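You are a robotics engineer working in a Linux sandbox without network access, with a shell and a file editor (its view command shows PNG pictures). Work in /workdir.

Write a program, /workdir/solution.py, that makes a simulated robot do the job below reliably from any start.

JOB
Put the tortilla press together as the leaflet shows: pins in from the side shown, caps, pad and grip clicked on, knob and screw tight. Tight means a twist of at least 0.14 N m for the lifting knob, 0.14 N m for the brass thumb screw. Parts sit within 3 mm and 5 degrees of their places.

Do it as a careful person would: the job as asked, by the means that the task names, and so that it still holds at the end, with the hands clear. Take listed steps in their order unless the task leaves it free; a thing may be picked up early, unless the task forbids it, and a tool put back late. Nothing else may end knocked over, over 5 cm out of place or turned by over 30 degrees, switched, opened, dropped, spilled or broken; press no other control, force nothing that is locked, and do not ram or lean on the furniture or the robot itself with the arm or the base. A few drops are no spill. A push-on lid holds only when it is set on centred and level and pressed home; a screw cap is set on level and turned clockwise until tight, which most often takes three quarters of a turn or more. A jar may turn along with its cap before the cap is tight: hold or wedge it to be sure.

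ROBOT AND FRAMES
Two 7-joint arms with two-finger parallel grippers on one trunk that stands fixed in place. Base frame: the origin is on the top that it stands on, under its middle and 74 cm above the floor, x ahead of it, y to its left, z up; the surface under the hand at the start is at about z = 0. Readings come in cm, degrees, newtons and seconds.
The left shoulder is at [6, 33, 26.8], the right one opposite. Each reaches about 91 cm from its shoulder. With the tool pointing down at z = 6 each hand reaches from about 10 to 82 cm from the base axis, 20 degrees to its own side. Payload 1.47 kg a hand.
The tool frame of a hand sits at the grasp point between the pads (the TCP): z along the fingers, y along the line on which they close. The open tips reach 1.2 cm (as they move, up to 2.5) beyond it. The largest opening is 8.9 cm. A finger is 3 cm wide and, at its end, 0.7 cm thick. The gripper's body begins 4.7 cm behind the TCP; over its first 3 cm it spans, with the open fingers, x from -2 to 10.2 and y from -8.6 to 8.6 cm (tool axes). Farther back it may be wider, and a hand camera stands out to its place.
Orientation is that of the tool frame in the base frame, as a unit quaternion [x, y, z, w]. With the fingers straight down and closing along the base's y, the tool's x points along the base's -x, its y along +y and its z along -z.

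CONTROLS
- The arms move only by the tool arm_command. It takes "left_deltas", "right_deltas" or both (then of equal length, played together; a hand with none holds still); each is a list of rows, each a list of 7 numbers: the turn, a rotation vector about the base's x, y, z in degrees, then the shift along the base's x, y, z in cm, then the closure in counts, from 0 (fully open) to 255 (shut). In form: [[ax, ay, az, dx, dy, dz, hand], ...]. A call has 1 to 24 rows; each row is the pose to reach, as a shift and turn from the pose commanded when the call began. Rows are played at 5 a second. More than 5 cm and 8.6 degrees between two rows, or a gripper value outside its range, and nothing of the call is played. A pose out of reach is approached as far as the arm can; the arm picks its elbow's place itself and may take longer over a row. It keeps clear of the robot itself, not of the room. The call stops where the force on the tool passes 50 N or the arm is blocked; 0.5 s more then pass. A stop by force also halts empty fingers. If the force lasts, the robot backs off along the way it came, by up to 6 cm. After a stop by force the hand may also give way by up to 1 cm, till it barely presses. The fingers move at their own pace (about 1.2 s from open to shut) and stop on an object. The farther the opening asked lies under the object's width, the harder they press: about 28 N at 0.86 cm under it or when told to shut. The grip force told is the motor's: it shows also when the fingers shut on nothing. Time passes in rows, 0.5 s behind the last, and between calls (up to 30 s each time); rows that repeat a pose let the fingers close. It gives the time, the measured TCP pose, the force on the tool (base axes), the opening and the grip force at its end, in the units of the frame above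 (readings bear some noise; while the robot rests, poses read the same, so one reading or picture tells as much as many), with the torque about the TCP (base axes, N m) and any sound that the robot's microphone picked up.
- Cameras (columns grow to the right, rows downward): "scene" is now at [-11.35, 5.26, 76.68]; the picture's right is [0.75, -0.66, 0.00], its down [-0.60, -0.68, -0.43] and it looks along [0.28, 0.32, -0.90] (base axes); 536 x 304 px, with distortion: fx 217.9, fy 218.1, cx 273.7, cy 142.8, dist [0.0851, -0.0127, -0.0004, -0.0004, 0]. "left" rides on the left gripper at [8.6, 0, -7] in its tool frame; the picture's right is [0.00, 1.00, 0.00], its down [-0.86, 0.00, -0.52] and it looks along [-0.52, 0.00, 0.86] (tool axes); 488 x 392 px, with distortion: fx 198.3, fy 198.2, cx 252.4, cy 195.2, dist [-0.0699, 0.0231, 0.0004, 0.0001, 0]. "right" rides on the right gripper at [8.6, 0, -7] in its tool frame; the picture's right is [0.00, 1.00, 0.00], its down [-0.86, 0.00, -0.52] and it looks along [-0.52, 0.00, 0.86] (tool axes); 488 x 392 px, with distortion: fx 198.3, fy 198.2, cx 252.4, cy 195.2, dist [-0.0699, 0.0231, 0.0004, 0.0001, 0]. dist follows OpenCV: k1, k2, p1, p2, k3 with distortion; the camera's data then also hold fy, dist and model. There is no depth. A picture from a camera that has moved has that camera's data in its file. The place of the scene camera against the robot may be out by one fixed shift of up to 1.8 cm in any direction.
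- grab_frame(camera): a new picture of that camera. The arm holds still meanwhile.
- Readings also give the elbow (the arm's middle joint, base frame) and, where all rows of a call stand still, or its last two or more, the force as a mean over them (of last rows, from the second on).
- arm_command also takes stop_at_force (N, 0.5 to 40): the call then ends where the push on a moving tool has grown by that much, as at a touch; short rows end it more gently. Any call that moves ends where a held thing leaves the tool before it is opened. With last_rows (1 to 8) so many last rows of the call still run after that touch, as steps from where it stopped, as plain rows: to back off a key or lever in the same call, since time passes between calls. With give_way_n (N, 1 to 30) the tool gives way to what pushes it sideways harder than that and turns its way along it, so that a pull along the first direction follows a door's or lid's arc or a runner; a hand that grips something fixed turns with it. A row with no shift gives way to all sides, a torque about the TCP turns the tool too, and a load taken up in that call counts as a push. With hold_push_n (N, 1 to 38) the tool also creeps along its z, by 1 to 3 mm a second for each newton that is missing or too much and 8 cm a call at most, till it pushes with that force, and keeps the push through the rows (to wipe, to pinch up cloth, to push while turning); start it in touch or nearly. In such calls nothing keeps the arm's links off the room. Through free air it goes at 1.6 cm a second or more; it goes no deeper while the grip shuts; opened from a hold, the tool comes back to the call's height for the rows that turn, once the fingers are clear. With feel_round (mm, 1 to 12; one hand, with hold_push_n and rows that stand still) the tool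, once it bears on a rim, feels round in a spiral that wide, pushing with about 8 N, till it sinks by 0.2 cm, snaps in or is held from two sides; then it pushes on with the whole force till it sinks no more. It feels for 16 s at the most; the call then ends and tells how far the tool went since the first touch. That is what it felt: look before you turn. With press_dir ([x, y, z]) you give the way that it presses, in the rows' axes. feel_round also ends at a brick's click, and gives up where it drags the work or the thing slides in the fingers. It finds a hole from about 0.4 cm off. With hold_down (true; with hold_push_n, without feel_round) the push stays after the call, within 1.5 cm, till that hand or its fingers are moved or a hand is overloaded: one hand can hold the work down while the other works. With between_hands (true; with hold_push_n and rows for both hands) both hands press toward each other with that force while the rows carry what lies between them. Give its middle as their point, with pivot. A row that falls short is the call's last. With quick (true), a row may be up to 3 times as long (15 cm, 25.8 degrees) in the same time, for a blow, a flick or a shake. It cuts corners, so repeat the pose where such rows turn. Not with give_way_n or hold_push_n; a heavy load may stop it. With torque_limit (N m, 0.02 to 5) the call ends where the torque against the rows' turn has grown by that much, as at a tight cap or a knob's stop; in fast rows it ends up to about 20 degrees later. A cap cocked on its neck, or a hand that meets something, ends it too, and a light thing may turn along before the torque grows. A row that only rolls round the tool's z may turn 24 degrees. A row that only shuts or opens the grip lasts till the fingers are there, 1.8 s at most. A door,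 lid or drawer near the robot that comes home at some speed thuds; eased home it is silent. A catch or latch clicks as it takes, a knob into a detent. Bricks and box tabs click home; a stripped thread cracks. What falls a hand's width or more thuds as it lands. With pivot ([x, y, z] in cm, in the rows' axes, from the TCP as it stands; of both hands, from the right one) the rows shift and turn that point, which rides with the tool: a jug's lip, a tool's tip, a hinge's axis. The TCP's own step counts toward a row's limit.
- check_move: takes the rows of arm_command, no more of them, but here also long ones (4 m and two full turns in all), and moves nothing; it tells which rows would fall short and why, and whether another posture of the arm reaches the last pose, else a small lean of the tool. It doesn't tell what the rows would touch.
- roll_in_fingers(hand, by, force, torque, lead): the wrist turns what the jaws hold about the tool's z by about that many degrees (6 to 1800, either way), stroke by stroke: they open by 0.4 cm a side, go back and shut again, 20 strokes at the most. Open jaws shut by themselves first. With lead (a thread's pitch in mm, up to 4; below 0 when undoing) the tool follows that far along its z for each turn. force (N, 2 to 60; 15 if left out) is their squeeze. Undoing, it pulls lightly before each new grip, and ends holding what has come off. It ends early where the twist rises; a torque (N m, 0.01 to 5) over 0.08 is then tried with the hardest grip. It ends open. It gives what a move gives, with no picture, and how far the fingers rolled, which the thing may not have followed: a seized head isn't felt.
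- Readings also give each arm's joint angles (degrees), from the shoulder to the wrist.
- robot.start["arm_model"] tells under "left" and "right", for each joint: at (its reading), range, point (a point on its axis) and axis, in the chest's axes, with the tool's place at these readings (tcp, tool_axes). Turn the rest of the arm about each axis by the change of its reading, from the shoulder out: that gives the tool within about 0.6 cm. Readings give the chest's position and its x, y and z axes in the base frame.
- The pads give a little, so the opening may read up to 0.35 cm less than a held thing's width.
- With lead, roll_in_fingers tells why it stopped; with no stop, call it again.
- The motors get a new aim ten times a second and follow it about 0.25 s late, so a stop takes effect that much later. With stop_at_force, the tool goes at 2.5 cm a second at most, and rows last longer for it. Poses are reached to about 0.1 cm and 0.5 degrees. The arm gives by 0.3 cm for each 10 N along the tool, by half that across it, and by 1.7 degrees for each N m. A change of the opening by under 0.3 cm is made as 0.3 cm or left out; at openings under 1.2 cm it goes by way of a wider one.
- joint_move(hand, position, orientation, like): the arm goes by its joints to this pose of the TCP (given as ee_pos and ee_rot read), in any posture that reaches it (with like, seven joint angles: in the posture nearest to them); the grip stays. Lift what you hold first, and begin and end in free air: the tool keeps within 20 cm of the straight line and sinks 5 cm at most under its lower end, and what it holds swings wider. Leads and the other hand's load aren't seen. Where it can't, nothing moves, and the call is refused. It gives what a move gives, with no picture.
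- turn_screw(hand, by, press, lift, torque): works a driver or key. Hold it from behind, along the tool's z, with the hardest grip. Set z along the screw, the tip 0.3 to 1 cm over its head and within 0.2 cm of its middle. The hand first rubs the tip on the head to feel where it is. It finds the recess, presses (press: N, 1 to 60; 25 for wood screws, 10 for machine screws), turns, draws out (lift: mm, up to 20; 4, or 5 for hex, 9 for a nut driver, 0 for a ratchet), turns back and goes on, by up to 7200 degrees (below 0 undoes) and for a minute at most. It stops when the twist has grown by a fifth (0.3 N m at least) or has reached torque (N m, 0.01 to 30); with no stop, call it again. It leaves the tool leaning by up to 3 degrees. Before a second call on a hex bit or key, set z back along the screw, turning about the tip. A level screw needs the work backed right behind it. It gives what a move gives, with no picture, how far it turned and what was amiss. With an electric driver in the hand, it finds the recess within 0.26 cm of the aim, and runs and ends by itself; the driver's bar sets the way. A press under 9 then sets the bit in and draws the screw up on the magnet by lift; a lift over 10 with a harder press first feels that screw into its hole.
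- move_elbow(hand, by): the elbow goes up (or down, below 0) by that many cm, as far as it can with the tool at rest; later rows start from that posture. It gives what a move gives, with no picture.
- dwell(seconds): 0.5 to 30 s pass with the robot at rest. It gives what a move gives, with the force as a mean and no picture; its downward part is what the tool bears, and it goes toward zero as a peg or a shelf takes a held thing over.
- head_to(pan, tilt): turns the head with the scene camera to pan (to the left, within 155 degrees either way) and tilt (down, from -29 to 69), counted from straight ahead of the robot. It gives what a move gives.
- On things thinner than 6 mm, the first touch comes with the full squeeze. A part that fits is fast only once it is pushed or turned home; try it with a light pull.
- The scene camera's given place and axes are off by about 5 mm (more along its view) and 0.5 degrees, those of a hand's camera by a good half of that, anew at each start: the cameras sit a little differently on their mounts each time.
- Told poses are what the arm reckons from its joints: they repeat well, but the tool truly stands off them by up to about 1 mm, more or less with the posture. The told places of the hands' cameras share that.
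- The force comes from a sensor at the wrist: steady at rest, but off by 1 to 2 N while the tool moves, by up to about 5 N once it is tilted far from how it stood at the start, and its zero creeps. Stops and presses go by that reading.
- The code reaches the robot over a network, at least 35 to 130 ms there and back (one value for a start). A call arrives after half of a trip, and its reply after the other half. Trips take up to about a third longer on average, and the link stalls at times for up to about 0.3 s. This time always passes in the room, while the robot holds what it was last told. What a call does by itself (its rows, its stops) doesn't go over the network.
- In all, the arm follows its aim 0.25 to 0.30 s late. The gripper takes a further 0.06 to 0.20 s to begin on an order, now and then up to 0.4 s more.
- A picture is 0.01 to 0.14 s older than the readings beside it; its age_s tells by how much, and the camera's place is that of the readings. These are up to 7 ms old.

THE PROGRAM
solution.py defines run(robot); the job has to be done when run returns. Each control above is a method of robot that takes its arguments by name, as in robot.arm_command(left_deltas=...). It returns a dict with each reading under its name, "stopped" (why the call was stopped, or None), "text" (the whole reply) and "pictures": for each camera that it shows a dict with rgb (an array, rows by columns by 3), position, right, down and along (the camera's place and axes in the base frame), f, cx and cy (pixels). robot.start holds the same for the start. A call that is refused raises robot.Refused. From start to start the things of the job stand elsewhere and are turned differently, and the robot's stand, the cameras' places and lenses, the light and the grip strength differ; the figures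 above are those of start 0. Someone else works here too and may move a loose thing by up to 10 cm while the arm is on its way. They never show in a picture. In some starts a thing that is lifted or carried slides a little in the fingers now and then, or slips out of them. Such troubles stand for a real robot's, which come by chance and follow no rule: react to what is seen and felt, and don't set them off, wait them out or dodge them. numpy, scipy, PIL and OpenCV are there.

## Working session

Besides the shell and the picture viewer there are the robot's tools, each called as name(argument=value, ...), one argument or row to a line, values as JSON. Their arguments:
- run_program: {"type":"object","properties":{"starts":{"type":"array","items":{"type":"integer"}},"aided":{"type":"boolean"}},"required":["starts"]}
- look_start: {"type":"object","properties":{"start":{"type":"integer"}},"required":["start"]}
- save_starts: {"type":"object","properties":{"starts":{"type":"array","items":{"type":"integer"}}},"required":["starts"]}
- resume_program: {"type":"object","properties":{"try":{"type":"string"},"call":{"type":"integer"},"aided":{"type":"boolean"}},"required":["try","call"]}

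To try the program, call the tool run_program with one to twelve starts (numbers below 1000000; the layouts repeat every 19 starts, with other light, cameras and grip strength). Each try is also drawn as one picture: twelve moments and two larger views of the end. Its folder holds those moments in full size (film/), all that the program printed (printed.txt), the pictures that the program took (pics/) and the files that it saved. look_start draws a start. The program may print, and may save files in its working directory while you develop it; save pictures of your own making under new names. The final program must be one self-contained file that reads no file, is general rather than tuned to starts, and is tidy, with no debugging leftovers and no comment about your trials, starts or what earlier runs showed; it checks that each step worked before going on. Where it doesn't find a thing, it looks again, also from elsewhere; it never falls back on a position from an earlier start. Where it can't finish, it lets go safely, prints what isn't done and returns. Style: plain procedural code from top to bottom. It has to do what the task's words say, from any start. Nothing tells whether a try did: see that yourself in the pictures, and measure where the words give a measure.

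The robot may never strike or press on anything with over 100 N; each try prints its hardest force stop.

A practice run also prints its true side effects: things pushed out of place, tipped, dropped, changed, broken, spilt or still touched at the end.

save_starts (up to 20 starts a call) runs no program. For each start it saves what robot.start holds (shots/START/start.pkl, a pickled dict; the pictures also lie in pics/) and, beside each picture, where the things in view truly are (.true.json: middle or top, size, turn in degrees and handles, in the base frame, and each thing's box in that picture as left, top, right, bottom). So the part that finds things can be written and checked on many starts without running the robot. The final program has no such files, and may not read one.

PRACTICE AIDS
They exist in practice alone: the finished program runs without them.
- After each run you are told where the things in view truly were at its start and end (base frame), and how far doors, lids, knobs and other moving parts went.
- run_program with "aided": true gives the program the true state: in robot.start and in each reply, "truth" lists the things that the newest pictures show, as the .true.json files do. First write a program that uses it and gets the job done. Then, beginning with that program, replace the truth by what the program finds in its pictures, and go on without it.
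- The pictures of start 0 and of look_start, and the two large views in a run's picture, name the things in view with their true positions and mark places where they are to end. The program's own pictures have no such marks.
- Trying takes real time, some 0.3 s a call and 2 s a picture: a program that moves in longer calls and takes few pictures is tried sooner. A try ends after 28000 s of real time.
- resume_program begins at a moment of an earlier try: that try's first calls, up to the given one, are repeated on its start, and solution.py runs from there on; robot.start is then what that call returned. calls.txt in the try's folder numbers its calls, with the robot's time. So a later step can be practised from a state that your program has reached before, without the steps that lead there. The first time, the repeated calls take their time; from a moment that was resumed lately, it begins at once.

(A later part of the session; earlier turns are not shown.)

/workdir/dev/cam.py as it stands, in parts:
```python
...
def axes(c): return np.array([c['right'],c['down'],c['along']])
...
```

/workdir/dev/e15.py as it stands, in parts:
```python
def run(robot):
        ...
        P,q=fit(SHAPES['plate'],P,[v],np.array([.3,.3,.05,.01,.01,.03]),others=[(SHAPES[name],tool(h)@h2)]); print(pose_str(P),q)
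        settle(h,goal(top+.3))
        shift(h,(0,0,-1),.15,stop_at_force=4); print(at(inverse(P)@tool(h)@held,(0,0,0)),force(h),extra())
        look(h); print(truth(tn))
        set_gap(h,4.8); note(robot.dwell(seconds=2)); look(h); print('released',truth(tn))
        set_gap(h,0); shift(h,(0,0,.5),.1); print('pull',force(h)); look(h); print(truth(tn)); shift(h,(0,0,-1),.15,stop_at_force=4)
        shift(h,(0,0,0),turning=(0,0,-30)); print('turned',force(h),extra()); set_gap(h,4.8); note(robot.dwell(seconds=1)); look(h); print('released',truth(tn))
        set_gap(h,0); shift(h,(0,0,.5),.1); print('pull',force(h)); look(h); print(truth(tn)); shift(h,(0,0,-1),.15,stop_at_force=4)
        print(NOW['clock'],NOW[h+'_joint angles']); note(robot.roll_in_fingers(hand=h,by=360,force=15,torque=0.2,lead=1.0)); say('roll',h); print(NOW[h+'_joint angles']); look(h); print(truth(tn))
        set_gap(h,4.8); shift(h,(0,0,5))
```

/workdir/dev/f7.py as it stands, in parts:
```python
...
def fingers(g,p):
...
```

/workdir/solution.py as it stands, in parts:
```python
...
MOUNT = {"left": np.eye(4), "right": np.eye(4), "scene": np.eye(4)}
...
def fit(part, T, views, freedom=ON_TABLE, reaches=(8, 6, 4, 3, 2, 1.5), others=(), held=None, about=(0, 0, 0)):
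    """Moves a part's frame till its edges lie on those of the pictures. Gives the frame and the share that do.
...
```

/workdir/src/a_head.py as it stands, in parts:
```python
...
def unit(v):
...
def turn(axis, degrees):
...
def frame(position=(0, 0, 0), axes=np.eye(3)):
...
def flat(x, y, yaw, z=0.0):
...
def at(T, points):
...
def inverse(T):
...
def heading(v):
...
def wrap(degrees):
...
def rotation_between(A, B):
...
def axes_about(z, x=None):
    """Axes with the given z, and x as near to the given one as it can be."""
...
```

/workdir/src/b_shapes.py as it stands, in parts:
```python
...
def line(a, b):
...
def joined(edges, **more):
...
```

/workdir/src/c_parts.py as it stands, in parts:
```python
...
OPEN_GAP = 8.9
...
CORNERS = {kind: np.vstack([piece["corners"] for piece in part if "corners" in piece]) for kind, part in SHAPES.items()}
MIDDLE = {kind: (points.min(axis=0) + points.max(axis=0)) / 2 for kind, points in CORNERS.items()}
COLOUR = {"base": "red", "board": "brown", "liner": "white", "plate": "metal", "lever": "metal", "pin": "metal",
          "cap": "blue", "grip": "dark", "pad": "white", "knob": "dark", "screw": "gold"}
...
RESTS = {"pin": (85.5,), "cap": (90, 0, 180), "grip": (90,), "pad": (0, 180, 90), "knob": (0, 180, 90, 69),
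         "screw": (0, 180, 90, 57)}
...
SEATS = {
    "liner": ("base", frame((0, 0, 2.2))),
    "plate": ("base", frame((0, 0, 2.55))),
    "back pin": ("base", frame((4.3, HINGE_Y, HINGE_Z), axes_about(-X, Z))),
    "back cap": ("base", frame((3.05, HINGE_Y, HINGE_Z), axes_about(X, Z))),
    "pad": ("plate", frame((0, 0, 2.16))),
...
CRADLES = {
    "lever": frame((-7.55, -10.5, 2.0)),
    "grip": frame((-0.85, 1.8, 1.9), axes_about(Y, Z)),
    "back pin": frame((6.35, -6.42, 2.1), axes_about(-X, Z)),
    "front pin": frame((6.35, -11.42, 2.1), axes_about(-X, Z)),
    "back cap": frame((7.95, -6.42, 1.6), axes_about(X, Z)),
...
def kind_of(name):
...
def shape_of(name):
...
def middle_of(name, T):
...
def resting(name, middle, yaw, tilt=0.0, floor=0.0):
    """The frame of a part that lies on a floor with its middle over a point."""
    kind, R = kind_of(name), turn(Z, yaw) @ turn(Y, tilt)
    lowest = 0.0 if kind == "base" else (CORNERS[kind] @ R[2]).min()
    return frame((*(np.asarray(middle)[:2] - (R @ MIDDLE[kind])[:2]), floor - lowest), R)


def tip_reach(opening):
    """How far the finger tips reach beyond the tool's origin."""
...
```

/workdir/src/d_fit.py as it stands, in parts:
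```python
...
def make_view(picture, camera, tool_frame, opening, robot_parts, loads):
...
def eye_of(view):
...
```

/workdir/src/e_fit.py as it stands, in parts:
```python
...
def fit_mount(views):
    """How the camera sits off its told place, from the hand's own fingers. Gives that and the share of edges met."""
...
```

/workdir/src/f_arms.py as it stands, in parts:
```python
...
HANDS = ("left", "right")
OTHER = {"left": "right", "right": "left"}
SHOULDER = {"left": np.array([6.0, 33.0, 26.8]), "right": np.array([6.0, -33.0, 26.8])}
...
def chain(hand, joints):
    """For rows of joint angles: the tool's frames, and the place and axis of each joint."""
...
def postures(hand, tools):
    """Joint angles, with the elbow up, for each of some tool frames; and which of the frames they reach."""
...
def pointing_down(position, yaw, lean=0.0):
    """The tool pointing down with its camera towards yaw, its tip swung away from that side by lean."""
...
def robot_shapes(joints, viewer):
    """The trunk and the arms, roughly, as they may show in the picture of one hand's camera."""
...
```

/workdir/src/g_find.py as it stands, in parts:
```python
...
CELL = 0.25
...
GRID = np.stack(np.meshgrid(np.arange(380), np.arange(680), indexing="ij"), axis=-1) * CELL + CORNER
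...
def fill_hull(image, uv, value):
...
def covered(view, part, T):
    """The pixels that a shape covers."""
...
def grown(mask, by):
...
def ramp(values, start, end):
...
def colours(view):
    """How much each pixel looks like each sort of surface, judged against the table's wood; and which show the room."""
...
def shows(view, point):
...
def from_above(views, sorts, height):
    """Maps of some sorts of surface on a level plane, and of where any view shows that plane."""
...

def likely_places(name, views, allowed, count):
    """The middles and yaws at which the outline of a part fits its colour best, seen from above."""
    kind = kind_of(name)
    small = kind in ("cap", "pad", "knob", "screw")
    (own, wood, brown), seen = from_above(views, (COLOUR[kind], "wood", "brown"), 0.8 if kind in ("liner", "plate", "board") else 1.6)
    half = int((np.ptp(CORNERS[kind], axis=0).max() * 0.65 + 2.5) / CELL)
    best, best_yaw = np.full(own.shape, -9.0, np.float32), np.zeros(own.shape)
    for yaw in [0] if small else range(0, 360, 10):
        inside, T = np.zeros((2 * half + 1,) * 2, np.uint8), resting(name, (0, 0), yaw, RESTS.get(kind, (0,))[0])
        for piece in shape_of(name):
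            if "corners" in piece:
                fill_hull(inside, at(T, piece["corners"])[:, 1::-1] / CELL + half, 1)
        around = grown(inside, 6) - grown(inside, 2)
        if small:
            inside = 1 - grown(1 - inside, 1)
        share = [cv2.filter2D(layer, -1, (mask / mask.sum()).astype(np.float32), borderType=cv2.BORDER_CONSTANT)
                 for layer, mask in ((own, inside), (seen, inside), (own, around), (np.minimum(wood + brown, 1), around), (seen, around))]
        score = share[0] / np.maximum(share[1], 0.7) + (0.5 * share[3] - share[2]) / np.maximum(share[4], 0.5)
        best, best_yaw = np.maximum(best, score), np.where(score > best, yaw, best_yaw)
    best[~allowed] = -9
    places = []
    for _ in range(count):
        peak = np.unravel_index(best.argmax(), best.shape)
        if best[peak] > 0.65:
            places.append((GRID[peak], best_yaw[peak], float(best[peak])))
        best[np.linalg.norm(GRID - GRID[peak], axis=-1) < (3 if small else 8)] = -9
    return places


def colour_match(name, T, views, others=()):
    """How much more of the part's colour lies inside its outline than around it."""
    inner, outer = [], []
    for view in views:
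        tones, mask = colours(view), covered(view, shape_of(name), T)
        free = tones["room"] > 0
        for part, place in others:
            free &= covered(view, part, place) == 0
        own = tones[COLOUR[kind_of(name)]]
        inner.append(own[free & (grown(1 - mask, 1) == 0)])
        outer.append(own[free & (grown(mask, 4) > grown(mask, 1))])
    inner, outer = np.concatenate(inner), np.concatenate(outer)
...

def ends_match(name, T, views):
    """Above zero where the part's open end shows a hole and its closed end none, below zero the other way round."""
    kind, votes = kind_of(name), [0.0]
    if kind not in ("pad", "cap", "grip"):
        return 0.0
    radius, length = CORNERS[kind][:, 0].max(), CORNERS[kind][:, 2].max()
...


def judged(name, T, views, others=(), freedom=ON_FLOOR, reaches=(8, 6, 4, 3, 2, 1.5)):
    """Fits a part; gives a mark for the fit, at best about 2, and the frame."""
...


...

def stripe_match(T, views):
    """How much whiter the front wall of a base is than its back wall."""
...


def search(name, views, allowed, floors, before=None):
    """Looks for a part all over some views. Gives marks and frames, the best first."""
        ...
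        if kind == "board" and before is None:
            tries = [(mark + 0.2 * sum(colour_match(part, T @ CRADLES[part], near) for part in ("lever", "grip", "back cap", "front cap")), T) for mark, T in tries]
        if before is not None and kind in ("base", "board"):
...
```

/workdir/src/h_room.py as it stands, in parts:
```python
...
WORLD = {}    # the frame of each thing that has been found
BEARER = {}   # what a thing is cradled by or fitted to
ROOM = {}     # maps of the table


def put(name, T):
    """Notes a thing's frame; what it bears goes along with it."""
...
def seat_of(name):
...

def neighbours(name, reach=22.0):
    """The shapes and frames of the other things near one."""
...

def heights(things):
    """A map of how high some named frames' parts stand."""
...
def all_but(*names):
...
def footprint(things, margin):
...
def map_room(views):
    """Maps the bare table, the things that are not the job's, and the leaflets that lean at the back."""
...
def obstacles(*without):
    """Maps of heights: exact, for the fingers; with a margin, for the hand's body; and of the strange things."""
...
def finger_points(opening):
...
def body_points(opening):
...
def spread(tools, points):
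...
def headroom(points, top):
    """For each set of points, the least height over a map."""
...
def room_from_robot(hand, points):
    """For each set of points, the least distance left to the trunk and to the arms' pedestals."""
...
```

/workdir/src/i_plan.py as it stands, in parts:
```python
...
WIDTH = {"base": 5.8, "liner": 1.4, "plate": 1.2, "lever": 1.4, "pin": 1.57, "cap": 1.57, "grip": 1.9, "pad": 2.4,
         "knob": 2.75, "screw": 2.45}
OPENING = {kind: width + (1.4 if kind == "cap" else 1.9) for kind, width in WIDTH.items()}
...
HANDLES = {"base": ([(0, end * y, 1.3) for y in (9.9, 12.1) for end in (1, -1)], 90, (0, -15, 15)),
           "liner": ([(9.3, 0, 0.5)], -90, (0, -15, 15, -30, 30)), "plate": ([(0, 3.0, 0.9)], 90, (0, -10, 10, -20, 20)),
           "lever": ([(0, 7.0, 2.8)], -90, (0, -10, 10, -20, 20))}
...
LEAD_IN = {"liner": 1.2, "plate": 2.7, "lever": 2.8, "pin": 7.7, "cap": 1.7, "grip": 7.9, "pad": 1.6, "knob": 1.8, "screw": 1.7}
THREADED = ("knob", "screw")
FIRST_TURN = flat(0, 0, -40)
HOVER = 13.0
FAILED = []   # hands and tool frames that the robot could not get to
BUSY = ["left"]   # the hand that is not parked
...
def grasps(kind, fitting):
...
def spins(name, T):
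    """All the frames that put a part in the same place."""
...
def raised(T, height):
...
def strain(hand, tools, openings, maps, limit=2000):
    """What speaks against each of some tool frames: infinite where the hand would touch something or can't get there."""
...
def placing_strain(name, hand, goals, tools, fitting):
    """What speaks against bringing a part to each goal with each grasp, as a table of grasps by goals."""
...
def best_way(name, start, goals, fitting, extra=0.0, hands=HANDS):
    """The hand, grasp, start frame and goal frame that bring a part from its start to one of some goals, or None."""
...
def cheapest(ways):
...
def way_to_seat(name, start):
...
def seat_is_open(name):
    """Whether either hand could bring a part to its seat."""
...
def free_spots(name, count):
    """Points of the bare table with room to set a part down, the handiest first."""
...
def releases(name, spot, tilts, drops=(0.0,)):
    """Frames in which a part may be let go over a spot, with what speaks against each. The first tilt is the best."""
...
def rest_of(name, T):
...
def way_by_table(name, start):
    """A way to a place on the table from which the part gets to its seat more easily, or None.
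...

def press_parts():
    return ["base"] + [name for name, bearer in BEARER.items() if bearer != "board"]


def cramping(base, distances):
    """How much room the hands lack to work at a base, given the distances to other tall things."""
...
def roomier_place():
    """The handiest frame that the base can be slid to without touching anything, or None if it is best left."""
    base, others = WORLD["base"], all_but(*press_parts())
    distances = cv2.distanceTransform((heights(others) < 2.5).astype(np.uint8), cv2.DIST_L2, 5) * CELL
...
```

```bash
cd /workdir && python3 - <<'E'
s=open('src/c_parts.py').read()
s=s.replace('''    kind, R = kind_of(name), turn(Z, yaw) @ turn(Y, tilt)
''','''    kind = kind_of(name)
    R = turn(Z, yaw) @ turn(Y, tilt) @ turn(X, -11.2 if kind == "lever" else 0)
''')
open('src/c_parts.py','w').write(s)

s=open('src/g_find.py').read()
a=s.index('def likely_places'); b=s.index('def ends_match')
s=s[:a]+'''def likely_places(name, views, allowed, count):
    """The middles and yaws at which the outline of a part fits its colour best, seen from above."""
    kind = kind_of(name)
    small = kind in ("cap", "pad", "knob", "screw")
    sorts = {COLOUR[kind]} | {COLOUR[disc] for disc in ("liner", "plate") if BEARER.get(disc) == name}
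    (wood, brown, *own), seen = from_above(views, ("wood", "brown", *sorts), 0.8 if kind in ("liner", "plate", "board") else 1.6)
    own, half = np.minimum(sum(own), 1), int((np.ptp(CORNERS[kind], axis=0).max() * 0.65 + 2.5) / CELL)
    best, best_yaw = np.full(own.shape, -9.0, np.float32), np.zeros(own.shape)
    for yaw in [0] if small else range(0, 360, 10):
        inside, T = np.zeros((2 * half + 1,) * 2, np.uint8), resting(name, (0, 0), yaw, RESTS.get(kind, (0,))[0])
        for piece in shape_of(name):
            if "corners" in piece:
                fill_hull(inside, at(T, piece["corners"])[:, 1::-1] / CELL + half, 1)
        around = grown(inside, 6) - grown(inside, 2)
        if small:
            inside = 1 - grown(1 - inside, 1)
        share = [cv2.filter2D(layer, -1, (mask / mask.sum()).astype(np.float32), borderType=cv2.BORDER_CONSTANT)
                 for layer, mask in ((own, inside), (seen, inside), (own, around), (np.minimum(wood + brown, 1), around), (seen, around))]
        score = share[0] / np.maximum(share[1], 0.7) + (0.5 * share[3] - share[2]) / np.maximum(share[4], 0.5)
        best, best_yaw = np.maximum(best, score), np.where(score > best, yaw, best_yaw)
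    best[~allowed] = -9
    places = []
    for _ in range(count):
        peak = np.unravel_index(best.argmax(), best.shape)
        if best[peak] > 0.5:
            places.append((GRID[peak], best_yaw[peak], float(best[peak])))
        best[np.linalg.norm(GRID - GRID[peak], axis=-1) < (3 if small else 8)] = -9
    return places


def colour_match(name, T, views):
    """How much more of the part's colour lies inside its outline than around it."""
    inner, outer = [], []
    for view in views:
        tones, mask = colours(view), covered(view, shape_of(name), T)
        free = tones["room"] > 0
        for part, place in borne_by(name, T):
            free &= covered(view, part, place) == 0
        own = tones[COLOUR[kind_of(name)]]
        inner.append(own[free & (grown(1 - mask, 1) == 0)])
        outer.append(own[free & (grown(mask, 4) > grown(mask, 1))])
    inner, outer = np.concatenate(inner), np.concatenate(outer)
    return float(inner.mean() - outer.mean()) if min(len(inner), len(outer)) > 5 else 0.0


'''+s[b:]
a=s.index('def judged'); b=s.index('def stripe_match')
s=s[:a]+'''def judged(name, T, views, freedom=ON_FLOOR, reaches=(8, 6, 4, 3, 2, 1.5)):
    """Fits a part; gives a mark for the fit, at best about 2, and the frame."""
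    T, share = fit(name, T, views, freedom, others=neighbours(name, T), reaches=reaches)
    return share + colour_match(name, T, views) + 0.2 * ends_match(name, T, views), T


def best_rest(name, middle, floor, views):
    """Tries all the ways in which a round part can lie near a point. Gives the best mark and frame."""
    tries = [resting(name, middle, yaw, tilt, floor) for tilt in RESTS[kind_of(name)]
             for yaw in ([0] if tilt in (0, 180) else range(0, 360, 30))]
    tries = [fit(name, T, views, reaches=(8, 5, 3)) for T in tries]
    tries.sort(key=lambda found: -found[1] - colour_match(name, found[0], views) - (abs(found[0][2, 2]) > 0.99))
    return max((judged(name, T, views, reaches=(4, 3, 2, 1.5)) for T, _ in tries[:7]), key=lambda found: found[0])


'''+s[b:]
a=s.index('def search')
s=s[:a]+'''def search(name, views, allowed):
    """Looks for a part all over some views. Gives the best mark and frame."""
    kind, found = kind_of(name), [(0.0, None)]
    floors = heights({other: T for other, T in all_but(name).items() if other in ("base", "board", "liner", "plate")})
    for middle, yaw, score in likely_places(name, views, allowed, 3):
        near = [view for view in views if shows(view, (*middle, 1.0))]
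        near = sorted(near, key=lambda view: np.linalg.norm(eye_of(view)[:2, 3] - middle))[:3]
        if not near:
            continue
        floor = 0.0 if kind in ("base", "board") else float(np.median(floors[np.linalg.norm(GRID - middle, axis=-1) < 1]))
        if kind in RESTS:
            tries = [best_rest(name, middle, floor, near)]
        elif kind in ("liner", "plate"):
            tries = [judged(name, resting(name, middle, yaw, 0, floor) @ flat(0, 0, turned), near) for turned in range(0, 360, 30)]
        else:
            tries = [judged(name, resting(name, middle, yaw + turned, 0, floor), near) for turned in (0, 180)]
        if kind in ("base", "board") and name in WORLD:
            tries = [(mark + 0.2 * T[:3, 0] @ WORLD[name][:3, 0], T) for mark, T in tries]
        elif kind == "base":
            tries = [(mark + 0.4 * stripe_match(T, near), T) for mark, T in tries]
        elif kind == "board":
            tries = [(mark + 0.2 * sum(colour_match(part, T @ CRADLES[part], near) for part in CRADLES), T) for mark, T in tries]
        found += [(mark + score - 1.3, T) for mark, T in tries]
    return max(found, key=lambda tried: tried[0])


'''
open('src/g_find.py','w').write(s)

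s=open('src/h_room.py').read()
a=s.index('def neighbours'); b=s.index('def heights')
s=s[:a]+'''def family(name):
    """The names of all that a thing bears."""
    return [member for other, bearer in BEARER.items() if bearer == name for member in [other] + family(other)]


def borne_by(name, T):
    """The shapes and frames of all that a thing bears, were it at T."""
    return [(shape_of(other), T @ inverse(WORLD[name]) @ WORLD[other]) for other in family(name)]


def neighbours(name, T):
    """The shapes and frames of all that may hide a thing, were it at T."""
    return borne_by(name, T) + [(shape_of(other), place) for other, place in all_but(name, *family(name)).items()
                                if np.linalg.norm(middle_of(other, place) - middle_of(name, T)) < 22]


'''+s[b:]
s=s.replace('''ROOM = {}     # maps of the table
''','''ROOM = {"sheets": np.clip(1.65 * (GRID[..., 0] - 50), 0, 28), "strange": np.zeros(GRID.shape[:2], np.uint8)}
''')
open('src/h_room.py','w').write(s)
s=open('src/i_plan.py').read()
s=s.replace('''def press_parts():
    return ["base"] + [name for name, bearer in BEARER.items() if bearer != "board"]


''','').replace('all_but(*press_parts())','all_but("base", *family("base"))')
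open('src/i_plan.py','w').write(s)
E
cat > src/j_motion.py <<'E'
# ---------------------------------------------------------------- moving the arms

NOW = {}    # the robot, its latest readings, and how many snaps it has heard
CLOSURE = {"left": 0, "right": 0}
LOAD = {}   # the part that is held: name, hand, the way planned, and its frame in the tool's axes as taken and as last seen
LOST = {}   # the things to be looked for, each with the point where it was last
PARK = {"left": pointing_down((14, 72, 36), 70), "right": pointing_down((26, -38, 36), 0)}


class Trouble(Exception):
    """A step did not go as it should."""


def tool(hand):
    return frame(NOW[hand + "_ee_pos"], Rotation.from_quat(NOW[hand + "_ee_rot"]).as_matrix())


def gap(hand):
    return NOW[hand + "_finger_gap"]


def joints_of(hand):
    return np.array(NOW[hand + "_joint angles"], float)


def load_frame():
    return tool(LOAD["hand"]) @ LOAD["frame"]


def lose(name, why):
    """Notes that a thing has to be looked for again."""
    if LOAD.get("name") == name:
        LOST[name] = middle_of(name, load_frame())
        LOAD.clear()
    else:
        LOST[name] = middle_of(name, WORLD[name])
    if name not in ("base", "board"):
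        WORLD.pop(name, None)
        BEARER.pop(name, None)
    raise Trouble("the %s %s" % (name, why))


def call(control, **arguments):
    """Runs one of the robot's controls and notes its readings. Tells why it stopped or was refused, if it was."""
    try:
        NOW.update(getattr(NOW["robot"], control)(**arguments))
    except NOW["robot"].Refused as refusal:
        return str(refusal)
    NOW["snaps"] += any(line.startswith("heard") and "snap" in line for line in NOW["text"].splitlines())
    if LOAD and gap(LOAD["hand"]) < WIDTH[kind_of(LOAD["name"])] / 2:
        lose(LOAD["name"], "has slipped out of the fingers")
    return NOW["stopped"]


def play(hand, frames, **options):
    """Moves the tool through some frames, five a second."""
    here = tool(hand)
    for first in range(0, len(frames), 20):
        batch = frames[first:first + 20]
        rows = [[*map(float, rotation_between(here, T)), *map(float, T[:3, 3] - here[:3, 3]), CLOSURE[hand]] for T in batch]
        stopped, here = call("arm_command", **{hand + "_deltas": rows}, **options), batch[-1]
        if stopped:
            return stopped
    return None


def move(hand, goal, step=3.0, **options):
    """Moves the tool in a straight line."""
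    here = tool(hand)
    shift, turning = goal[:3, 3] - here[:3, 3], rotation_between(here, goal)
    count = max(1, int(np.ceil(max(np.linalg.norm(shift) / step, np.linalg.norm(turning) / 7))))
    frames = [frame(here[:3, 3] + shift * k / count, turn(turning, np.linalg.norm(turning) * k / count) @ here[:3, :3]) for k in range(1, count + 1)]
    return play(hand, frames + frames[-1:], **options)


def apart(A, B):
    """How far two frames differ, with six degrees counted as a centimetre."""
    return float(max(np.linalg.norm(A[:3, 3] - B[:3, 3]), np.linalg.norm(rotation_between(A, B)) / 6))


def shifted(T, vector):
    return frame(vector) @ T


def backed(T, distance):
    """A tool frame drawn back upwards, in the plane of the pads."""
    up = unit(Z - T[:3, 1] * T[2, 1])
    return shifted(T, unit(2 * up - T[:3, 2]) * distance)


def settle(hand, goal):
    """Goes to a frame nearby and trims what is left over."""
    for _ in range(3):
        if apart(tool(hand), goal) < 0.06 or move(hand, goal, 1.5):
            break


def push(hand, goal, limit, step=0.3):
    """Moves straight towards a frame till something pushes back. Tells how far short of it the tool ends."""
    left = np.inf
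    for _ in range(4):
        stopped = move(hand, goal, step, stop_at_force=limit)
        before, left = left, np.linalg.norm(goal[:3, 3] - tool(hand)[:3, 3])
        if not stopped or left < 0.15 or before - left < 0.12:
            break
    return left


def set_gap(hand, opening):
    closure = round(float(np.clip(255 * (1 - opening / OPEN_GAP), 0, 255)))
    if closure != CLOSURE[hand] or abs(gap(hand) - opening) > 0.3:
        CLOSURE[hand] = closure
        play(hand, [tool(hand)])


def swing(hand, goal):
    """Moves an arm by its joints, into the posture with the elbow up."""
    return call("joint_move", hand=hand, position=goal[:3, 3].tolist(), like=postures(hand, goal[None])[0][0].tolist(),
                orientation=Rotation.from_matrix(goal[:3, :3]).as_quat().tolist())


def route(hand, goal):
    """Closely spaced frames along a low, clear way from above the tool to above a goal."""
    here, share = tool(hand), np.linspace(0, 1, 121)
    path = chain(hand, joints_of(hand) + np.outer(share, postures(hand, raised(goal, HOVER)[None])[0][0] - joints_of(hand)))[0]
    path[0], path[-1] = here, goal
    ends = path[[0, -1], :3, 3] - SHOULDER[hand] * [1, 1, 0]
    bearing, radius, level = (np.interp(share, (0, 1), values) for values in
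                              (np.arctan2(ends[:, 1], ends[:, 0]), np.linalg.norm(ends[:, :2], axis=1), ends[:, 2]))
    points = np.vstack([finger_points(gap(hand)), body_points(gap(hand))])
    if LOAD:
        points = np.vstack([points, at(LOAD["frame"], joined(shape_of(LOAD["name"]))["points"][::3])])
    _, padded, strange = obstacles()
    top, ways = np.maximum(np.maximum(padded + 1.3, 6.3), strange * (6.3 if LOAD else 12.5)), []
    for bulge in (0, -3, 3, -7, 7, -12, 12):
        out = np.clip(radius + bulge * np.sin(np.pi * share), min(21, radius.min()), max(66, radius.max()))
        path[:, :3, 3] = SHOULDER[hand] * [1, 1, 0] + np.c_[out * np.cos(bearing), out * np.sin(bearing), 0 * out]
        cloud = spread(path, points)
        need, along = -headroom(cloud, top), np.r_[0, np.linalg.norm(np.diff(cloud, axis=0), axis=-1).max(axis=1).cumsum()]
        path[:, 2, 3] = np.maximum((need - 0.6 * abs(along - along[:, None])).max(axis=1), level)
        squeeze = ramp(room_from_robot(hand, spread(path, points)), 2.5, -2).sum()
        ways.append((path[:, 2, 3].max() + path[:, 2, 3].mean() + 0.15 * abs(bulge) + squeeze, path.copy()))
    return min(ways, key=lambda way: way[0])[1]


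def glide(hand, goal):
    """Lifts the tool, takes it across, and lowers it to a goal in free air."""
    if not LOAD and abs(joints_of(hand)[2] - postures(hand, raised(tool(hand), 18)[None])[0][0, 2]) > 25:
        move(hand, raised(tool(hand), 18))
        swing(hand, tool(hand))
    path = route(hand, goal)
    rows = [path[0]]
    for T, ahead in zip(path, path[1:]):
        if np.linalg.norm(ahead[:3, 3] - rows[-1][:3, 3]) > 4 or np.linalg.norm(rotation_between(rows[-1], ahead)) > 7.8:
            rows.append(T)
    stopped = apart(tool(hand), path[0]) > 0.3 and move(hand, path[0])
    stopped = stopped or play(hand, rows[1:] + [path[-1]] * 2)
    if apart(tool(hand), path[-1]) > 1 and not (stopped and "force" in stopped):
        stopped = move(hand, raised(tool(hand), 17)) or swing(hand, raised(path[-1], 17))
    if stopped or apart(tool(hand), goal) > 0.3 and move(hand, goal) or apart(tool(hand), goal) > 1:
        FAILED.append((hand, goal))
        raise Trouble("the %s hand did not get to %s" % (hand, np.round(goal[:3, 3])))


def travel(hand, goal):
    """Takes a hand to a goal, with the other one parked out of its way."""
    if hand not in BUSY:
        glide(OTHER[hand], PARK[OTHER[hand]])
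        BUSY[0] = hand
    glide(hand, goal)


def look(hand):
    picture = NOW["robot"].grab_frame(camera=hand)["pictures"][hand]
    loads = [(shape_of(LOAD["name"]), load_frame())] if LOAD else []
    return make_view(picture, hand, tool(hand), gap(hand), robot_shapes({arm: joints_of(arm) for arm in HANDS}, hand), loads)


E
cat > src/k_watch.py <<'E'
# ---------------------------------------------------------------- keeping track of the parts

SURVEY = {"right": ((30, -14), (19, -5), (30, 12)), "left": ((27, 78), (30, 57), (30, 35))}
SURE = {"base": 1.2, "board": 1.2, "liner": 1.2, "plate": 1.1}   # marks that a search must reach; for other parts less will do


def survey(count):
    """Pictures of the whole table; each count has other viewpoints. The first also tell how the cameras sit."""
    views = []
    for hand, spots in SURVEY.items():
        for (x, y), opening in zip(spots, (OPEN_GAP, 5.0, 2.0)):
            travel(hand, pointing_down((x + 5 * (count % 3), y, 34), 10 + 25 * (count % 3) * np.sign(y), -15))
            set_gap(hand, opening)
            views.append(look(hand))
        if count == 0:
            MOUNT[hand] = fit_mount(views[-3:])[0]
    return views


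def views_of(point):
    """Pictures of a point's surroundings from three sides."""
    yaws = np.arange(0, 360, 30)
    tools = np.array([pointing_down((*point[:2], 0), yaw, lean) @ frame((2, 0, -21)) for yaw in yaws for lean in (-10, 10, -30)])
    costs = {hand: strain(hand, tools, (gap(hand),), obstacles()) for hand in ([LOAD["hand"]] if LOAD else HANDS)}
    hand, views = min(costs, key=lambda hand: np.sort(costs[hand])[:12].clip(0, 30).sum()), []
    while len(views) < 3 and np.isfinite(costs[hand].min()):
        best = costs[hand].argmin()
        costs[hand][abs(wrap(np.repeat(yaws, 3) - yaws[best // 3])) < 50] = np.inf
        travel(hand, tools[best])
        views.append(look(hand))
    return views


def spot(name, views, near=None):
    """Searches some views for a thing, and notes where it is if they show it."""
    others = all_but(name, *family(name))
    if kind_of(name) not in ("base", "board"):
        colour = COLOUR[kind_of(name)]
        alike = {"white": ("white", "metal"), "metal": ("white", "metal")}.get(colour, (colour,))
        others = {other: T for other, T in others.items() if near is None and other != "board" or COLOUR[kind_of(other)] in alike}
    allowed = (GRID[..., 0] > -5) & (ROOM["sheets"] < 8) & ~footprint(others, 0.6)
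    if near is not None:
        allowed &= np.linalg.norm(GRID - near[:2], axis=-1) < 16
    mark, T = search(name, views, allowed) if views else (0, None)
    if mark > SURE.get(name, 0.8 if near is None else 1.0):
        put(name, T)
        LOST.pop(name, None)
    if name == "board" and name in WORLD and not family(name) and not DONE:
        for part, place in CRADLES.items():
            WORLD[part], BEARER[part] = WORLD[name] @ place, name


def find(name):
    """Looks for a thing round the place where it was last, then all over the table."""
    if LOST[name] is not None:
        spot(name, views_of(LOST[name]), LOST[name])
    if name in LOST and not LOAD:
        views, NOW["surveys"] = survey(NOW["surveys"]), NOW["surveys"] + 1
        for thing in list(LOST):
            spot(thing, views)
        if not LOST:
            map_room(views)
    if name in LOST:
        raise Trouble("the %s can't be found" % name)


def refit(name, views, freedom=IN_PLACE, pivot=None, starts=(np.eye(4),)):
    """Fits a thing that should be about where it was last seen. Tells whether it is."""
    T = WORLD[name]
    if name in ("base", "board"):
        T = flat(T[0, 3], T[1, 3], heading(T[:3, 0]))
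    others = neighbours(name, T)
    T, share = max((fit(name, T @ start, views, freedom, pivot, others) for start in starts), key=lambda found: found[1])
    if share < 0.45 or name in ("base", "board") and colour_match(name, T, views) < 0.25:
        return False
    put(name, T)
    return True


def check_loose(name, views):
    """Makes sure where a part lies that is about to be taken."""
    kind, T = kind_of(name), WORLD[name]
    if BEARER.get(name) == "board":
        if len(views) == 1 and not refit("board", views, ON_FLOOR):
            lose("board", "has been moved")
        T = WORLD["board"] @ CRADLES[name] if len(views) == 1 else T
        mark, T = judged(name, T, views, IN_PLACE * [1, 1, 0.5, 1, 1, 1.5] * (2 if kind == "lever" else 1))
    elif kind in RESTS:
        mark, T = best_rest(name, middle_of(name, T), at(T, CORNERS[kind])[:, 2].min(), views)
    else:
        mark, T = judged(name, T, views, ON_FLOOR * ([1, 1, 1, 1, 1, 1] if kind == "base" else [1, 1, 3, 8, 8, 1]))
    if mark < 0.85:
        lose(name, "is not where it was")
    put(name, T)


def check_bearer(name, views):
    """Makes sure where a part's seat is."""
    bearer, seat = SEATS[name][0], seat_of(name)
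    freedom = IN_PLACE * ([1, 1, 1, 8, 3, 2] if bearer == "lever" else [1, 1, 1, 2, 2, 2] if bearer == "plate" else 1)
    if not refit(bearer, views, freedom, frame(seat[:3, 3], WORLD[bearer][:3, :3])):
        lose("base", "has been moved")


def check_load(view):
    """Makes sure how the held part sits in the fingers."""
    name, taken, hand = LOAD["name"], LOAD["taken"], LOAD["hand"]
    down = -tool(hand)[2, :3] * [1, 0, 1]
    pivot = frame(Z * (tip_reach(gap(hand)) - 0.7), np.column_stack([np.cross(Y, unit(down)), Y, unit(down)]))
    slides = [(0, 0)] + list(itertools.product((0, 0.4, 0.8), (0, -10, 10, -22, 22)))[1:]
    best = (taken, 0.0)
    for drop, swivel in slides:
        start = pivot @ frame(Z * drop, turn(Y, swivel)) @ inverse(pivot) @ taken
        best = max(best, fit(name, start, [view], IN_JAWS, pivot, held=True), key=lambda found: found[1])
        if (drop, swivel) == (0, 0) and best[1] > 0.6:
            break
    LOAD["frame"] = best[0]
    view["loads"] = [(shape_of(name), load_frame())]


E
cat > src/l_steps.py <<'E'
# ---------------------------------------------------------------- taking and placing

DONE = set()
# How far from its seat a part has entered, the force that ends its way in, and the sideways offsets to try if it misses.
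ACROSS = [(0, 0), (0.2, 0), (-0.2, 0), (0, 0.2), (0, -0.2)]
ENTRY = {"liner": (0.0, 3, [(0, 0)]), "plate": (1.3, 3, [(x, 0) for x in (0, 0.1, -0.1, 0.2, -0.2)]),
         "lever": (1.3, 3, [(x, 0) for x in (0, 0.1, -0.1, 0.2, -0.2)]),
         "pin": (6.3, 6, [(0, 0), (0.35, 0), (-0.35, 0), (0, 0.3), (0, -0.3), (0.7, 0)]), "cap": (0.1, 6, [(0, 0)]),
         "grip": (5.9, 10, [(0, 0), (0.3, 0), (-0.3, 0), (0, 0.25), (0, -0.25)]),
         "pad": (0.2, 4, ACROSS), "knob": (0.55, 4, ACROSS), "screw": (0.85, 4, [(0, 0)])}


def let_go(hand, opening):
    """Opens the fingers and draws them back."""
    if LOAD:
        WORLD[LOAD["name"]] = load_frame()
        LOAD.clear()
    set_gap(hand, opening)
    move(hand, backed(tool(hand), 3.0), 1.0)


def close_at(hand, goal, name):
    """Lowers the open fingers round a part and shuts them on it."""
    kind = kind_of(name)
    settle(hand, backed(goal, 2.5))
    if push(hand, goal, 6, 0.5) > 0.4:
        FAILED.append((hand, goal))
        move(hand, backed(tool(hand), 3.0))
        raise Trouble("the fingers met something on their way to the %s" % name)
    settle(hand, goal)
    set_gap(hand, 0)
    if abs(gap(hand) - WIDTH[kind]) > 0.38:
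        let_go(hand, OPENING[kind])
        raise Trouble("the fingers did not close on the %s" % name)


def grasp(name, way):
    """Goes to a loose part, looks where it is now, and shuts the fingers on it. Gives its frame in the tool's axes."""
    hand, start, views = way["hand"], way["start"], []
    travel(hand, shifted(start @ way["grasp"], 8 * Z))
    set_gap(hand, OPENING[kind_of(name)])
    for _ in range(2):
        if views:
            move(hand, backed(start @ way["grasp"], 2.5))
        views.append(look(hand))
        check_loose(name, views)
        T = WORLD[name]
        start = T if kind_of(name) in HANDLES else frame(T[:3, 3], axes_about(T[:3, 2], start[:3, 0]))
        if apart(start, way["start"]) > 1.5:
            raise Trouble("the %s lies otherwise than it seemed" % name)
    close_at(hand, start @ way["grasp"], name)
    held = inverse(tool(hand)) @ start
    centred = inverse(way["grasp"])
    held[:3, :3] = Rotation.align_vectors([Y], [held[:3, :3] @ centred[1, :3]])[0].as_matrix() @ held[:3, :3]
    held[1, 3] -= at(held, way["grasp"][:3, 3])[1]
    return held


def make_room():
    """Slides the base to where the hands have more room, if there is such a place. Tells whether it did."""
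    goal = roomier_place()
    way = goal is not None and best_way("base", WORLD["base"], goal[None], False)
    if way:
        hand, held = way["hand"], grasp("base", way)
        move(hand, frame(at(goal @ inverse(held), (0, 0, 0)) * [1, 1, 0] + Z * tool(hand)[2, 3], (goal @ inverse(held))[:3, :3]), 0.5)
        set_gap(hand, OPENING["base"])
        put("base", tool(hand) @ held)
        move(hand, shifted(tool(hand), 10 * Z))
        if not refit("base", [look(hand)], ON_FLOOR):
            lose("base", "did not follow the hand")
    return bool(way)


def fetch(name):
    """Takes a part in a way that gets it to its seat, or at least nearer to that."""
    if not seat_is_open(name) and not make_room():
        raise Trouble("there is no room to fit the %s" % name)
    way = way_to_seat(name, WORLD[name])
    if not way or way["cost"] > 8:
        way = cheapest([way, way_by_table(name, WORLD[name])])
    if not way:
        raise Trouble("there is no way to take the %s" % name)
    hand, held = way["hand"], grasp(name, way)
    lay, cradled = WORLD.pop(name), BEARER.pop(name, None)
    LOAD.update(name=name, hand=hand, way=way, taken=held, frame=held, misses=0, lay=None if cradled else lay)
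    if push(hand, shifted(tool(hand), 1.5 * Z), 10, 0.5) > 0.5:
        move(hand, lay @ inverse(held), 0.5)
        let_go(hand, OPENING[kind_of(name)])
        raise Trouble("the %s is stuck" % name)


def set_down():
    """Puts the held part on the table: where that was planned, else at the handiest free spot."""
    name, hand, way = LOAD["name"], LOAD["hand"], LOAD["way"]
    goal = way["goal"]
    if way["fitting"] or LOAD["misses"]:
        choices = [releases(name, point, (rest_of(name, way["start"]),), (0.0, 0.5)) for point in free_spots(name, 5)]
        choices += [(LOAD["lay"][None], np.zeros(1))] if LOAD["lay"] is not None else []
        if not choices:
            raise Trouble("there is no room to put the %s down" % name)
        goals, costs = map(np.concatenate, zip(*choices))
        goal = goals[(costs + placing_strain(name, hand, goals, inverse(LOAD["frame"])[None], False)[0]).argmin()]
    travel(hand, shifted(goal @ inverse(LOAD["frame"]), 5 * Z))
    check_load(look(hand))
    move(hand, shifted(goal @ inverse(LOAD["frame"]), 1.5 * Z), 1.5)
    push(hand, goal @ inverse(LOAD["frame"]), 4, 0.2)
    let_go(hand, OPENING[kind_of(name)])
    lose(name, "has been set down")


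def line_up(name):
    """Carries the held part to the start of its way in. Gives its frame on the seat."""
    hand, lead_in, views = LOAD["hand"], frame(Z * LEAD_IN[kind_of(name)]), []
    goals = spins(name, seat_of(name))
    costs = placing_strain(name, hand, goals, inverse(LOAD["frame"])[None], True)[0]
    if not np.isfinite(costs.min()):
        LOAD["misses"] = np.inf
        raise Trouble("the %s can't be fitted as it is held" % name)
    spin = inverse(seat_of(name)) @ goals[costs.argmin()]
    planned = start = goals[costs.argmin()] @ lead_in @ inverse(LOAD["frame"])
    travel(hand, shifted(planned, 3.5 * Z))
    for _ in range(2):
        if views and push(hand, start, 6, 0.5) > 0.5:
            move(hand, shifted(start, 3.5 * Z))
            raise Trouble("something is in the way of the %s" % name)
        views.append(look(hand))
        check_load(views[-1])
        check_bearer(name, views)
        start = seat_of(name) @ spin @ lead_in @ inverse(LOAD["frame"])
        if apart(start, planned) > 1.2:
            raise Trouble("the %s or its seat has shifted" % name)
    return seat_of(name) @ spin


def deliver(name):
    """Brings the held part onto its seat and lets go of it."""
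    kind, hand = kind_of(name), LOAD["hand"]
    goal, (entry, limit, offsets) = line_up(name), ENTRY[kind]

    def pose(back, offset=(0, 0)):
        level = axes_about(goal[:3, 2], Z if abs(goal[2, 2]) < 0.9 else goal[:3, 0])
        return shifted(goal, level @ [*offset, back]) @ inverse(LOAD["frame"])

    for offset in offsets:
        settle(hand, pose(LEAD_IN[kind], offset))
        if push(hand, pose(entry, offset), limit, 0.15) < (0.3 if len(offsets) > 1 else 0.7):
            break
        move(hand, pose(LEAD_IN[kind], offset), 0.5)
    else:
        raise Trouble("the %s does not go in" % name)
    if kind in ("plate", "lever", "pin", "grip"):
        home = pose(0.35 if kind == "grip" else -0.1, offset if kind in HANDLES else (0, 0))
        if push(hand, home, limit + 2, 0.2 if kind in HANDLES else 0.4) > 0.7:
            move(hand, pose(LEAD_IN[kind]), 0.5)
            DONE.discard({"back pin": "plate", "front pin": "lever"}.get(name))
            raise Trouble("the %s stops short of its seat" % name)
    if kind in THREADED:
        move(hand, shifted(load_frame() @ FIRST_TURN @ inverse(LOAD["frame"]), -0.08 * Z))
    let_go(hand, WIDTH[kind] + 1.2)
    WORLD[name], BEARER[name] = WORLD[name] if kind in THREADED else seat_of(name), SEATS[name][0]


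E
cat > src/m_secure.py <<'E'
# ---------------------------------------------------------------- making the parts fast

def come_to(name, tools, costs, opening, touching):
    """Brings a hand over the handiest of some tool frames, given in the axes of a part's bearer, and looks from there.

    Gives the hand, that frame's index and the view."""
    bearer, maps = SEATS[name][0], obstacles(*touching)
    table = np.array([strain(hand, WORLD[bearer] @ tools, (opening,), maps) + costs for hand in HANDS])
    if not np.isfinite(table.min()):
        make_room()
        raise Trouble("there is no room to work on the %s" % name)
    row, index = np.unravel_index(table.argmin(), table.shape)
    hand, before = HANDS[row], WORLD[bearer]
    travel(hand, shifted(before @ tools[index], 5 * Z))
    set_gap(hand, opening)
    view = look(hand)
    check_bearer(name, [view])
    if apart(before, WORLD[bearer]) > 1.5:
        raise Trouble("the press has shifted")
    return hand, index, view


def holds_at_seat(name):
    """The fitting grasps of a part on its seat, in its bearer's axes, with what speaks against each."""
    tools, costs = grasps(kind_of(name), True)
    goals = spins(name, SEATS[name][1])
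    return (goals[None] @ tools[:, None]).reshape(-1, 4, 4), np.repeat(costs, len(goals))


def out_of_seat(name, view, backs=(0.0,)):
    """Finds a round part on the line of its seat. Tells how far out it stands."""
    seat = WORLD[name] = seat_of(name)
    if not refit(name, [view], np.array([0.08, 0.08, 0.4, 0.02, 0.02, 0.001]), seat @ frame(MIDDLE[kind_of(name)]), [frame(Z * back) for back in backs]):
        lose(name, "is not on its seat")
    return at(inverse(seat), middle_of(name, WORLD[name]))[2] - MIDDLE[kind_of(name)][2]


def press_till_snap(hand, direction, step):
    """Presses on bit by bit. Tells whether a snap was heard."""
    snaps, start, before = NOW["snaps"], tool(hand)[:3, 3], np.array(NOW[hand + "_force"])
    for _ in range(14):
        stopped = move(hand, shifted(tool(hand), direction * step), step)
        if stopped or NOW["snaps"] > snaps or (before - NOW[hand + "_force"]) @ direction > 30 or (tool(hand)[:3, 3] - start) @ direction > 1.5:
            break
    return NOW["snaps"] > snaps


def check_lying(name):
    """Makes sure that the liner, the plate or the lever lies in its place, and centres it within its hinge's play."""
    hinged = {"plate": "back cap", "lever": "front cap"}.get(name) in DONE
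    handles = ("knob", "screw") if hinged and name == "plate" else (name,)
    if len(handles) > 1:
        tools = np.array([SEATS[name][1] @ pointing_down(SEATS[handle][1][:3, 3] + Z * 3.7, yaw, lean) for handle in handles
                          for lean in (0, -15, 15) for yaw in (90, -90)])
        costs = np.zeros(len(tools))
    else:
        tools, costs = holds_at_seat(name)
    hand, index, view = come_to(name, tools, costs, max(OPENING[handle] for handle in handles), handles)
    if not refit(name, [view], IN_PLACE * [1, 1, 2, 6, 3, 3]):
        if hinged:
            raise Trouble("the %s can't be made out" % name)
        lose(name, "is not on its seat")
    off = inverse(seat_of(name)) @ WORLD[name]
    if hinged and abs(at(off, (0, 12 * (name == "lever"), 0))[0]) > 0.12:
        close_at(hand, WORLD["base"] @ tools[index], handles[index * len(handles) // len(tools)])
        let_go(hand, gap(hand) + 1.2)
        put(name, seat_of(name))
    elif not hinged and (np.linalg.norm(off[:3, 3]) > (0.3 if name == "liner" else 0.45) or np.linalg.norm(rotation_between(np.eye(4), off)) > 4.5):
        del BEARER[name]
        raise Trouble("the %s lies askew" % name)


def push_pin_home(name):
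    tools, costs = holds_at_seat(name)
    hand, index, view = come_to(name, tools, costs, OPENING["pin"], (name,))
    out = out_of_seat(name, view, (0.0, 0.8, 1.6))
    if out > 0.17:
        home = WORLD["base"] @ tools[index]
        close_at(hand, shifted(home, seat_of(name)[:3, 2] * out), name)
        left = push(hand, shifted(home, seat_of(name)[:3, 2] * -0.3), 6, 0.2)
        let_go(hand, WIDTH["pin"] + 1.2)
        if left > 0.7:
            raise Trouble("the %s does not go home" % name)
    WORLD[name] = seat_of(name)


def click_cap(name):
    """One finger holds the pin by pressing on its head, while the other squeezes the cap on."""
    pin, tip, slope = name.replace("cap", "pin"), np.array([5.25, SEATS[name][1][1, 3], 3.5]), turn(Y, 6)
    tools = np.array([frame(tip - slope @ X * OPEN_GAP / 2, slope) @ pointing_down((0, 0, 0), yaw, lean) @ frame(-Z * tip_reach(OPEN_GAP))
                      for lean in (0, -12, 12) for yaw in (90, -90)])
    hand, index, view = come_to(name, tools, np.repeat([0, 1, 1], 2), OPEN_GAP, (name, pin))
    if out_of_seat(pin, view, (0.0, 0.8, 1.6)) > 0.6:
        DONE.discard(pin)
    out = out_of_seat(name, view, (0.2,))
    if pin not in DONE:
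        raise Trouble("the %s has slid back" % pin)
    goal, snaps = shifted(WORLD["base"] @ tools[index], WORLD["base"][:3, 0] * max(0.0, out - 0.25)), NOW["snaps"]
    settle(hand, shifted(goal, 1.5 * Z))
    if push(hand, shifted(goal, -0.6 * Z), 6, 0.15) < 1.0:
        pressure = min(22 + 6 * NOW["troubles"], 36)
        play(hand, [tool(hand)] * 8, hold_push_n=pressure)
        CLOSURE[hand] = 255
        play(hand, [tool(hand)] * 6, hold_push_n=pressure)
        set_gap(hand, gap(hand) + 0.5)
    move(hand, shifted(tool(hand), 3 * Z), 1.0)
    if NOW["snaps"] == snaps:
        raise Trouble("the %s has not clicked" % name)
    WORLD[name], WORLD[pin] = seat_of(name), seat_of(pin)


def click_pad(name):
    """Presses the pad home with the shut fingers."""
    top = SEATS[name][1][2, 3] + CORNERS[name][:, 2].max()
    tools = np.array([pointing_down((0, 0, top + 0.5), yaw, lean) @ frame(-Z * tip_reach(0)) for lean in (0, -10, 10) for yaw in range(0, 360, 30)])
    hand, index, view = come_to(name, tools, np.repeat([0, 1, 1], 12), 0.0, (name,))
    out_of_seat(name, view, (0.1, 0.9))
    goal, snaps = WORLD["plate"] @ tools[index], NOW["snaps"]
    move(hand, shifted(goal, Z))
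    push(hand, shifted(goal, -Z), 6, 0.2)
    clicked = NOW["snaps"] > snaps or press_till_snap(hand, -Z, 0.25)
    move(hand, shifted(goal, 3 * Z))
    if not clicked:
        raise Trouble("the pad has not clicked")
    WORLD[name] = seat_of(name)


def click_grip(name):
    """Takes the grip again and pushes it home; faster at each try, so that the press has no time to slide."""
    tools, costs = holds_at_seat(name)
    hand, index, view = come_to(name, tools, costs, OPENING[name], (name, "lever"))
    along = seat_of(name)[:3, 2]
    close_at(hand, shifted(WORLD["lever"] @ tools[index], along * out_of_seat(name, view, (0.3, 1.0))), name)
    start, clicked = tool(hand), press_till_snap(hand, -along, min(0.3 + 0.7 * NOW["troubles"], 2.4))
    move(hand, shifted(tool(hand), 0.25 * along + Z * (start[2, 3] - tool(hand)[2, 3])), 0.5)
    let_go(hand, OPENING[name])
    if not clicked:
        raise Trouble("the grip has not clicked")
    WORLD[name] = seat_of(name)


def tighten(name):
    """Rolls the knob or the screw down its thread till the twist tells that it is tight."""
    place, run = SEATS[name][1][:3, 3], ENTRY[name][0]
    tools = np.array([pointing_down(place + Z * (3.65 + run), yaw) for yaw in range(0, 360, 15)])
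    hand, index, view = come_to(name, tools, 0, WIDTH[name] + 1.3, (name,))
    out = out_of_seat(name, view, (run, 0.0, 1.1))
    goal = frame(middle_of(name, WORLD[name]) * [1, 1, 0] + Z * (seat_of(name)[2, 3] + 3.65 + out), (WORLD["plate"] @ tools[index])[:3, :3])
    close_at(hand, goal, name)
    stopped = None
    for _ in range(2):
        stopped = stopped or call("roll_in_fingers", hand=hand, by=1440, force=15, torque=0.21, lead=1.5 if name == "screw" else 1.0)
    let_go(hand, WIDTH[name] + 1.3)
    view = look(hand)
    check_bearer(name, [view])
    if out_of_seat(name, view, (0.0, run)) > 0.3 or "twist" not in (stopped or ""):
        raise Trouble("the %s is not tight" % name)
    WORLD[name] = seat_of(name)


SECURE = {"liner": check_lying, "plate": check_lying, "lever": check_lying, "pin": push_pin_home, "cap": click_cap,
          "pad": click_pad, "grip": click_grip, "knob": tighten, "screw": tighten}


E
cat > src/n_run.py <<'E'
# ---------------------------------------------------------------- the job

def work_on(name):
    """Does the next thing that is needed to get a part home."""
    if LOAD and (LOAD["name"] != name or LOAD["misses"] > 2 or not LOAD["way"]["fitting"]):
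        set_down()
    elif LOST:
        find(next(iter(LOST)))
    elif not NOW["slid"]:
        make_room()
        NOW["slid"] = True
    elif LOAD:
        deliver(name)
    elif BEARER.get(name) != SEATS[name][0]:
        fetch(name)
    else:
        SECURE[kind_of(name)](name)
        DONE.add(name)


def assemble():
    """Works through the leaflet's steps that are not done. Tells whether all of them are done then."""
    troubles = dict.fromkeys(SEATS, 0)
    while len(DONE) < len(SEATS):
        name = next(name for name in SEATS if name not in DONE)
        try:
            work_on(name)
        except Trouble as trouble:
            print("%s: %s" % (name, trouble))
            troubles[name] += 1
            if LOAD:
                LOAD["misses"] += 1
            if troubles[name] > 12:
                return False
        NOW["troubles"] = troubles[name] if name not in DONE else 0
    return True


def clear_away():
    """Puts down what is still held and takes the hands clear."""
    for action in (lambda: LOAD and set_down(), lambda: LOAD and let_go(LOAD["hand"], OPEN_GAP), lambda: glide(BUSY[0], PARK[BUSY[0]])):
        try:
            action()
        except Trouble as trouble:
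            print(trouble)


def run(robot):
    NOW.update(robot.start, robot=robot, snaps=0, surveys=0, troubles=0, slid=False)
    LOST.update(dict.fromkeys(("base", "board", "liner", "plate", "pad", "knob", "screw")))
    if assemble():
        DONE.difference_update(("plate", "back pin", "lever", "front pin"))
        assemble()
    clear_away()
    missing = [name for name in SEATS if name not in DONE]
    print("Not done: " + ", ".join(missing) if missing else "The press is put together.")
E
```

```text
(no output)
```

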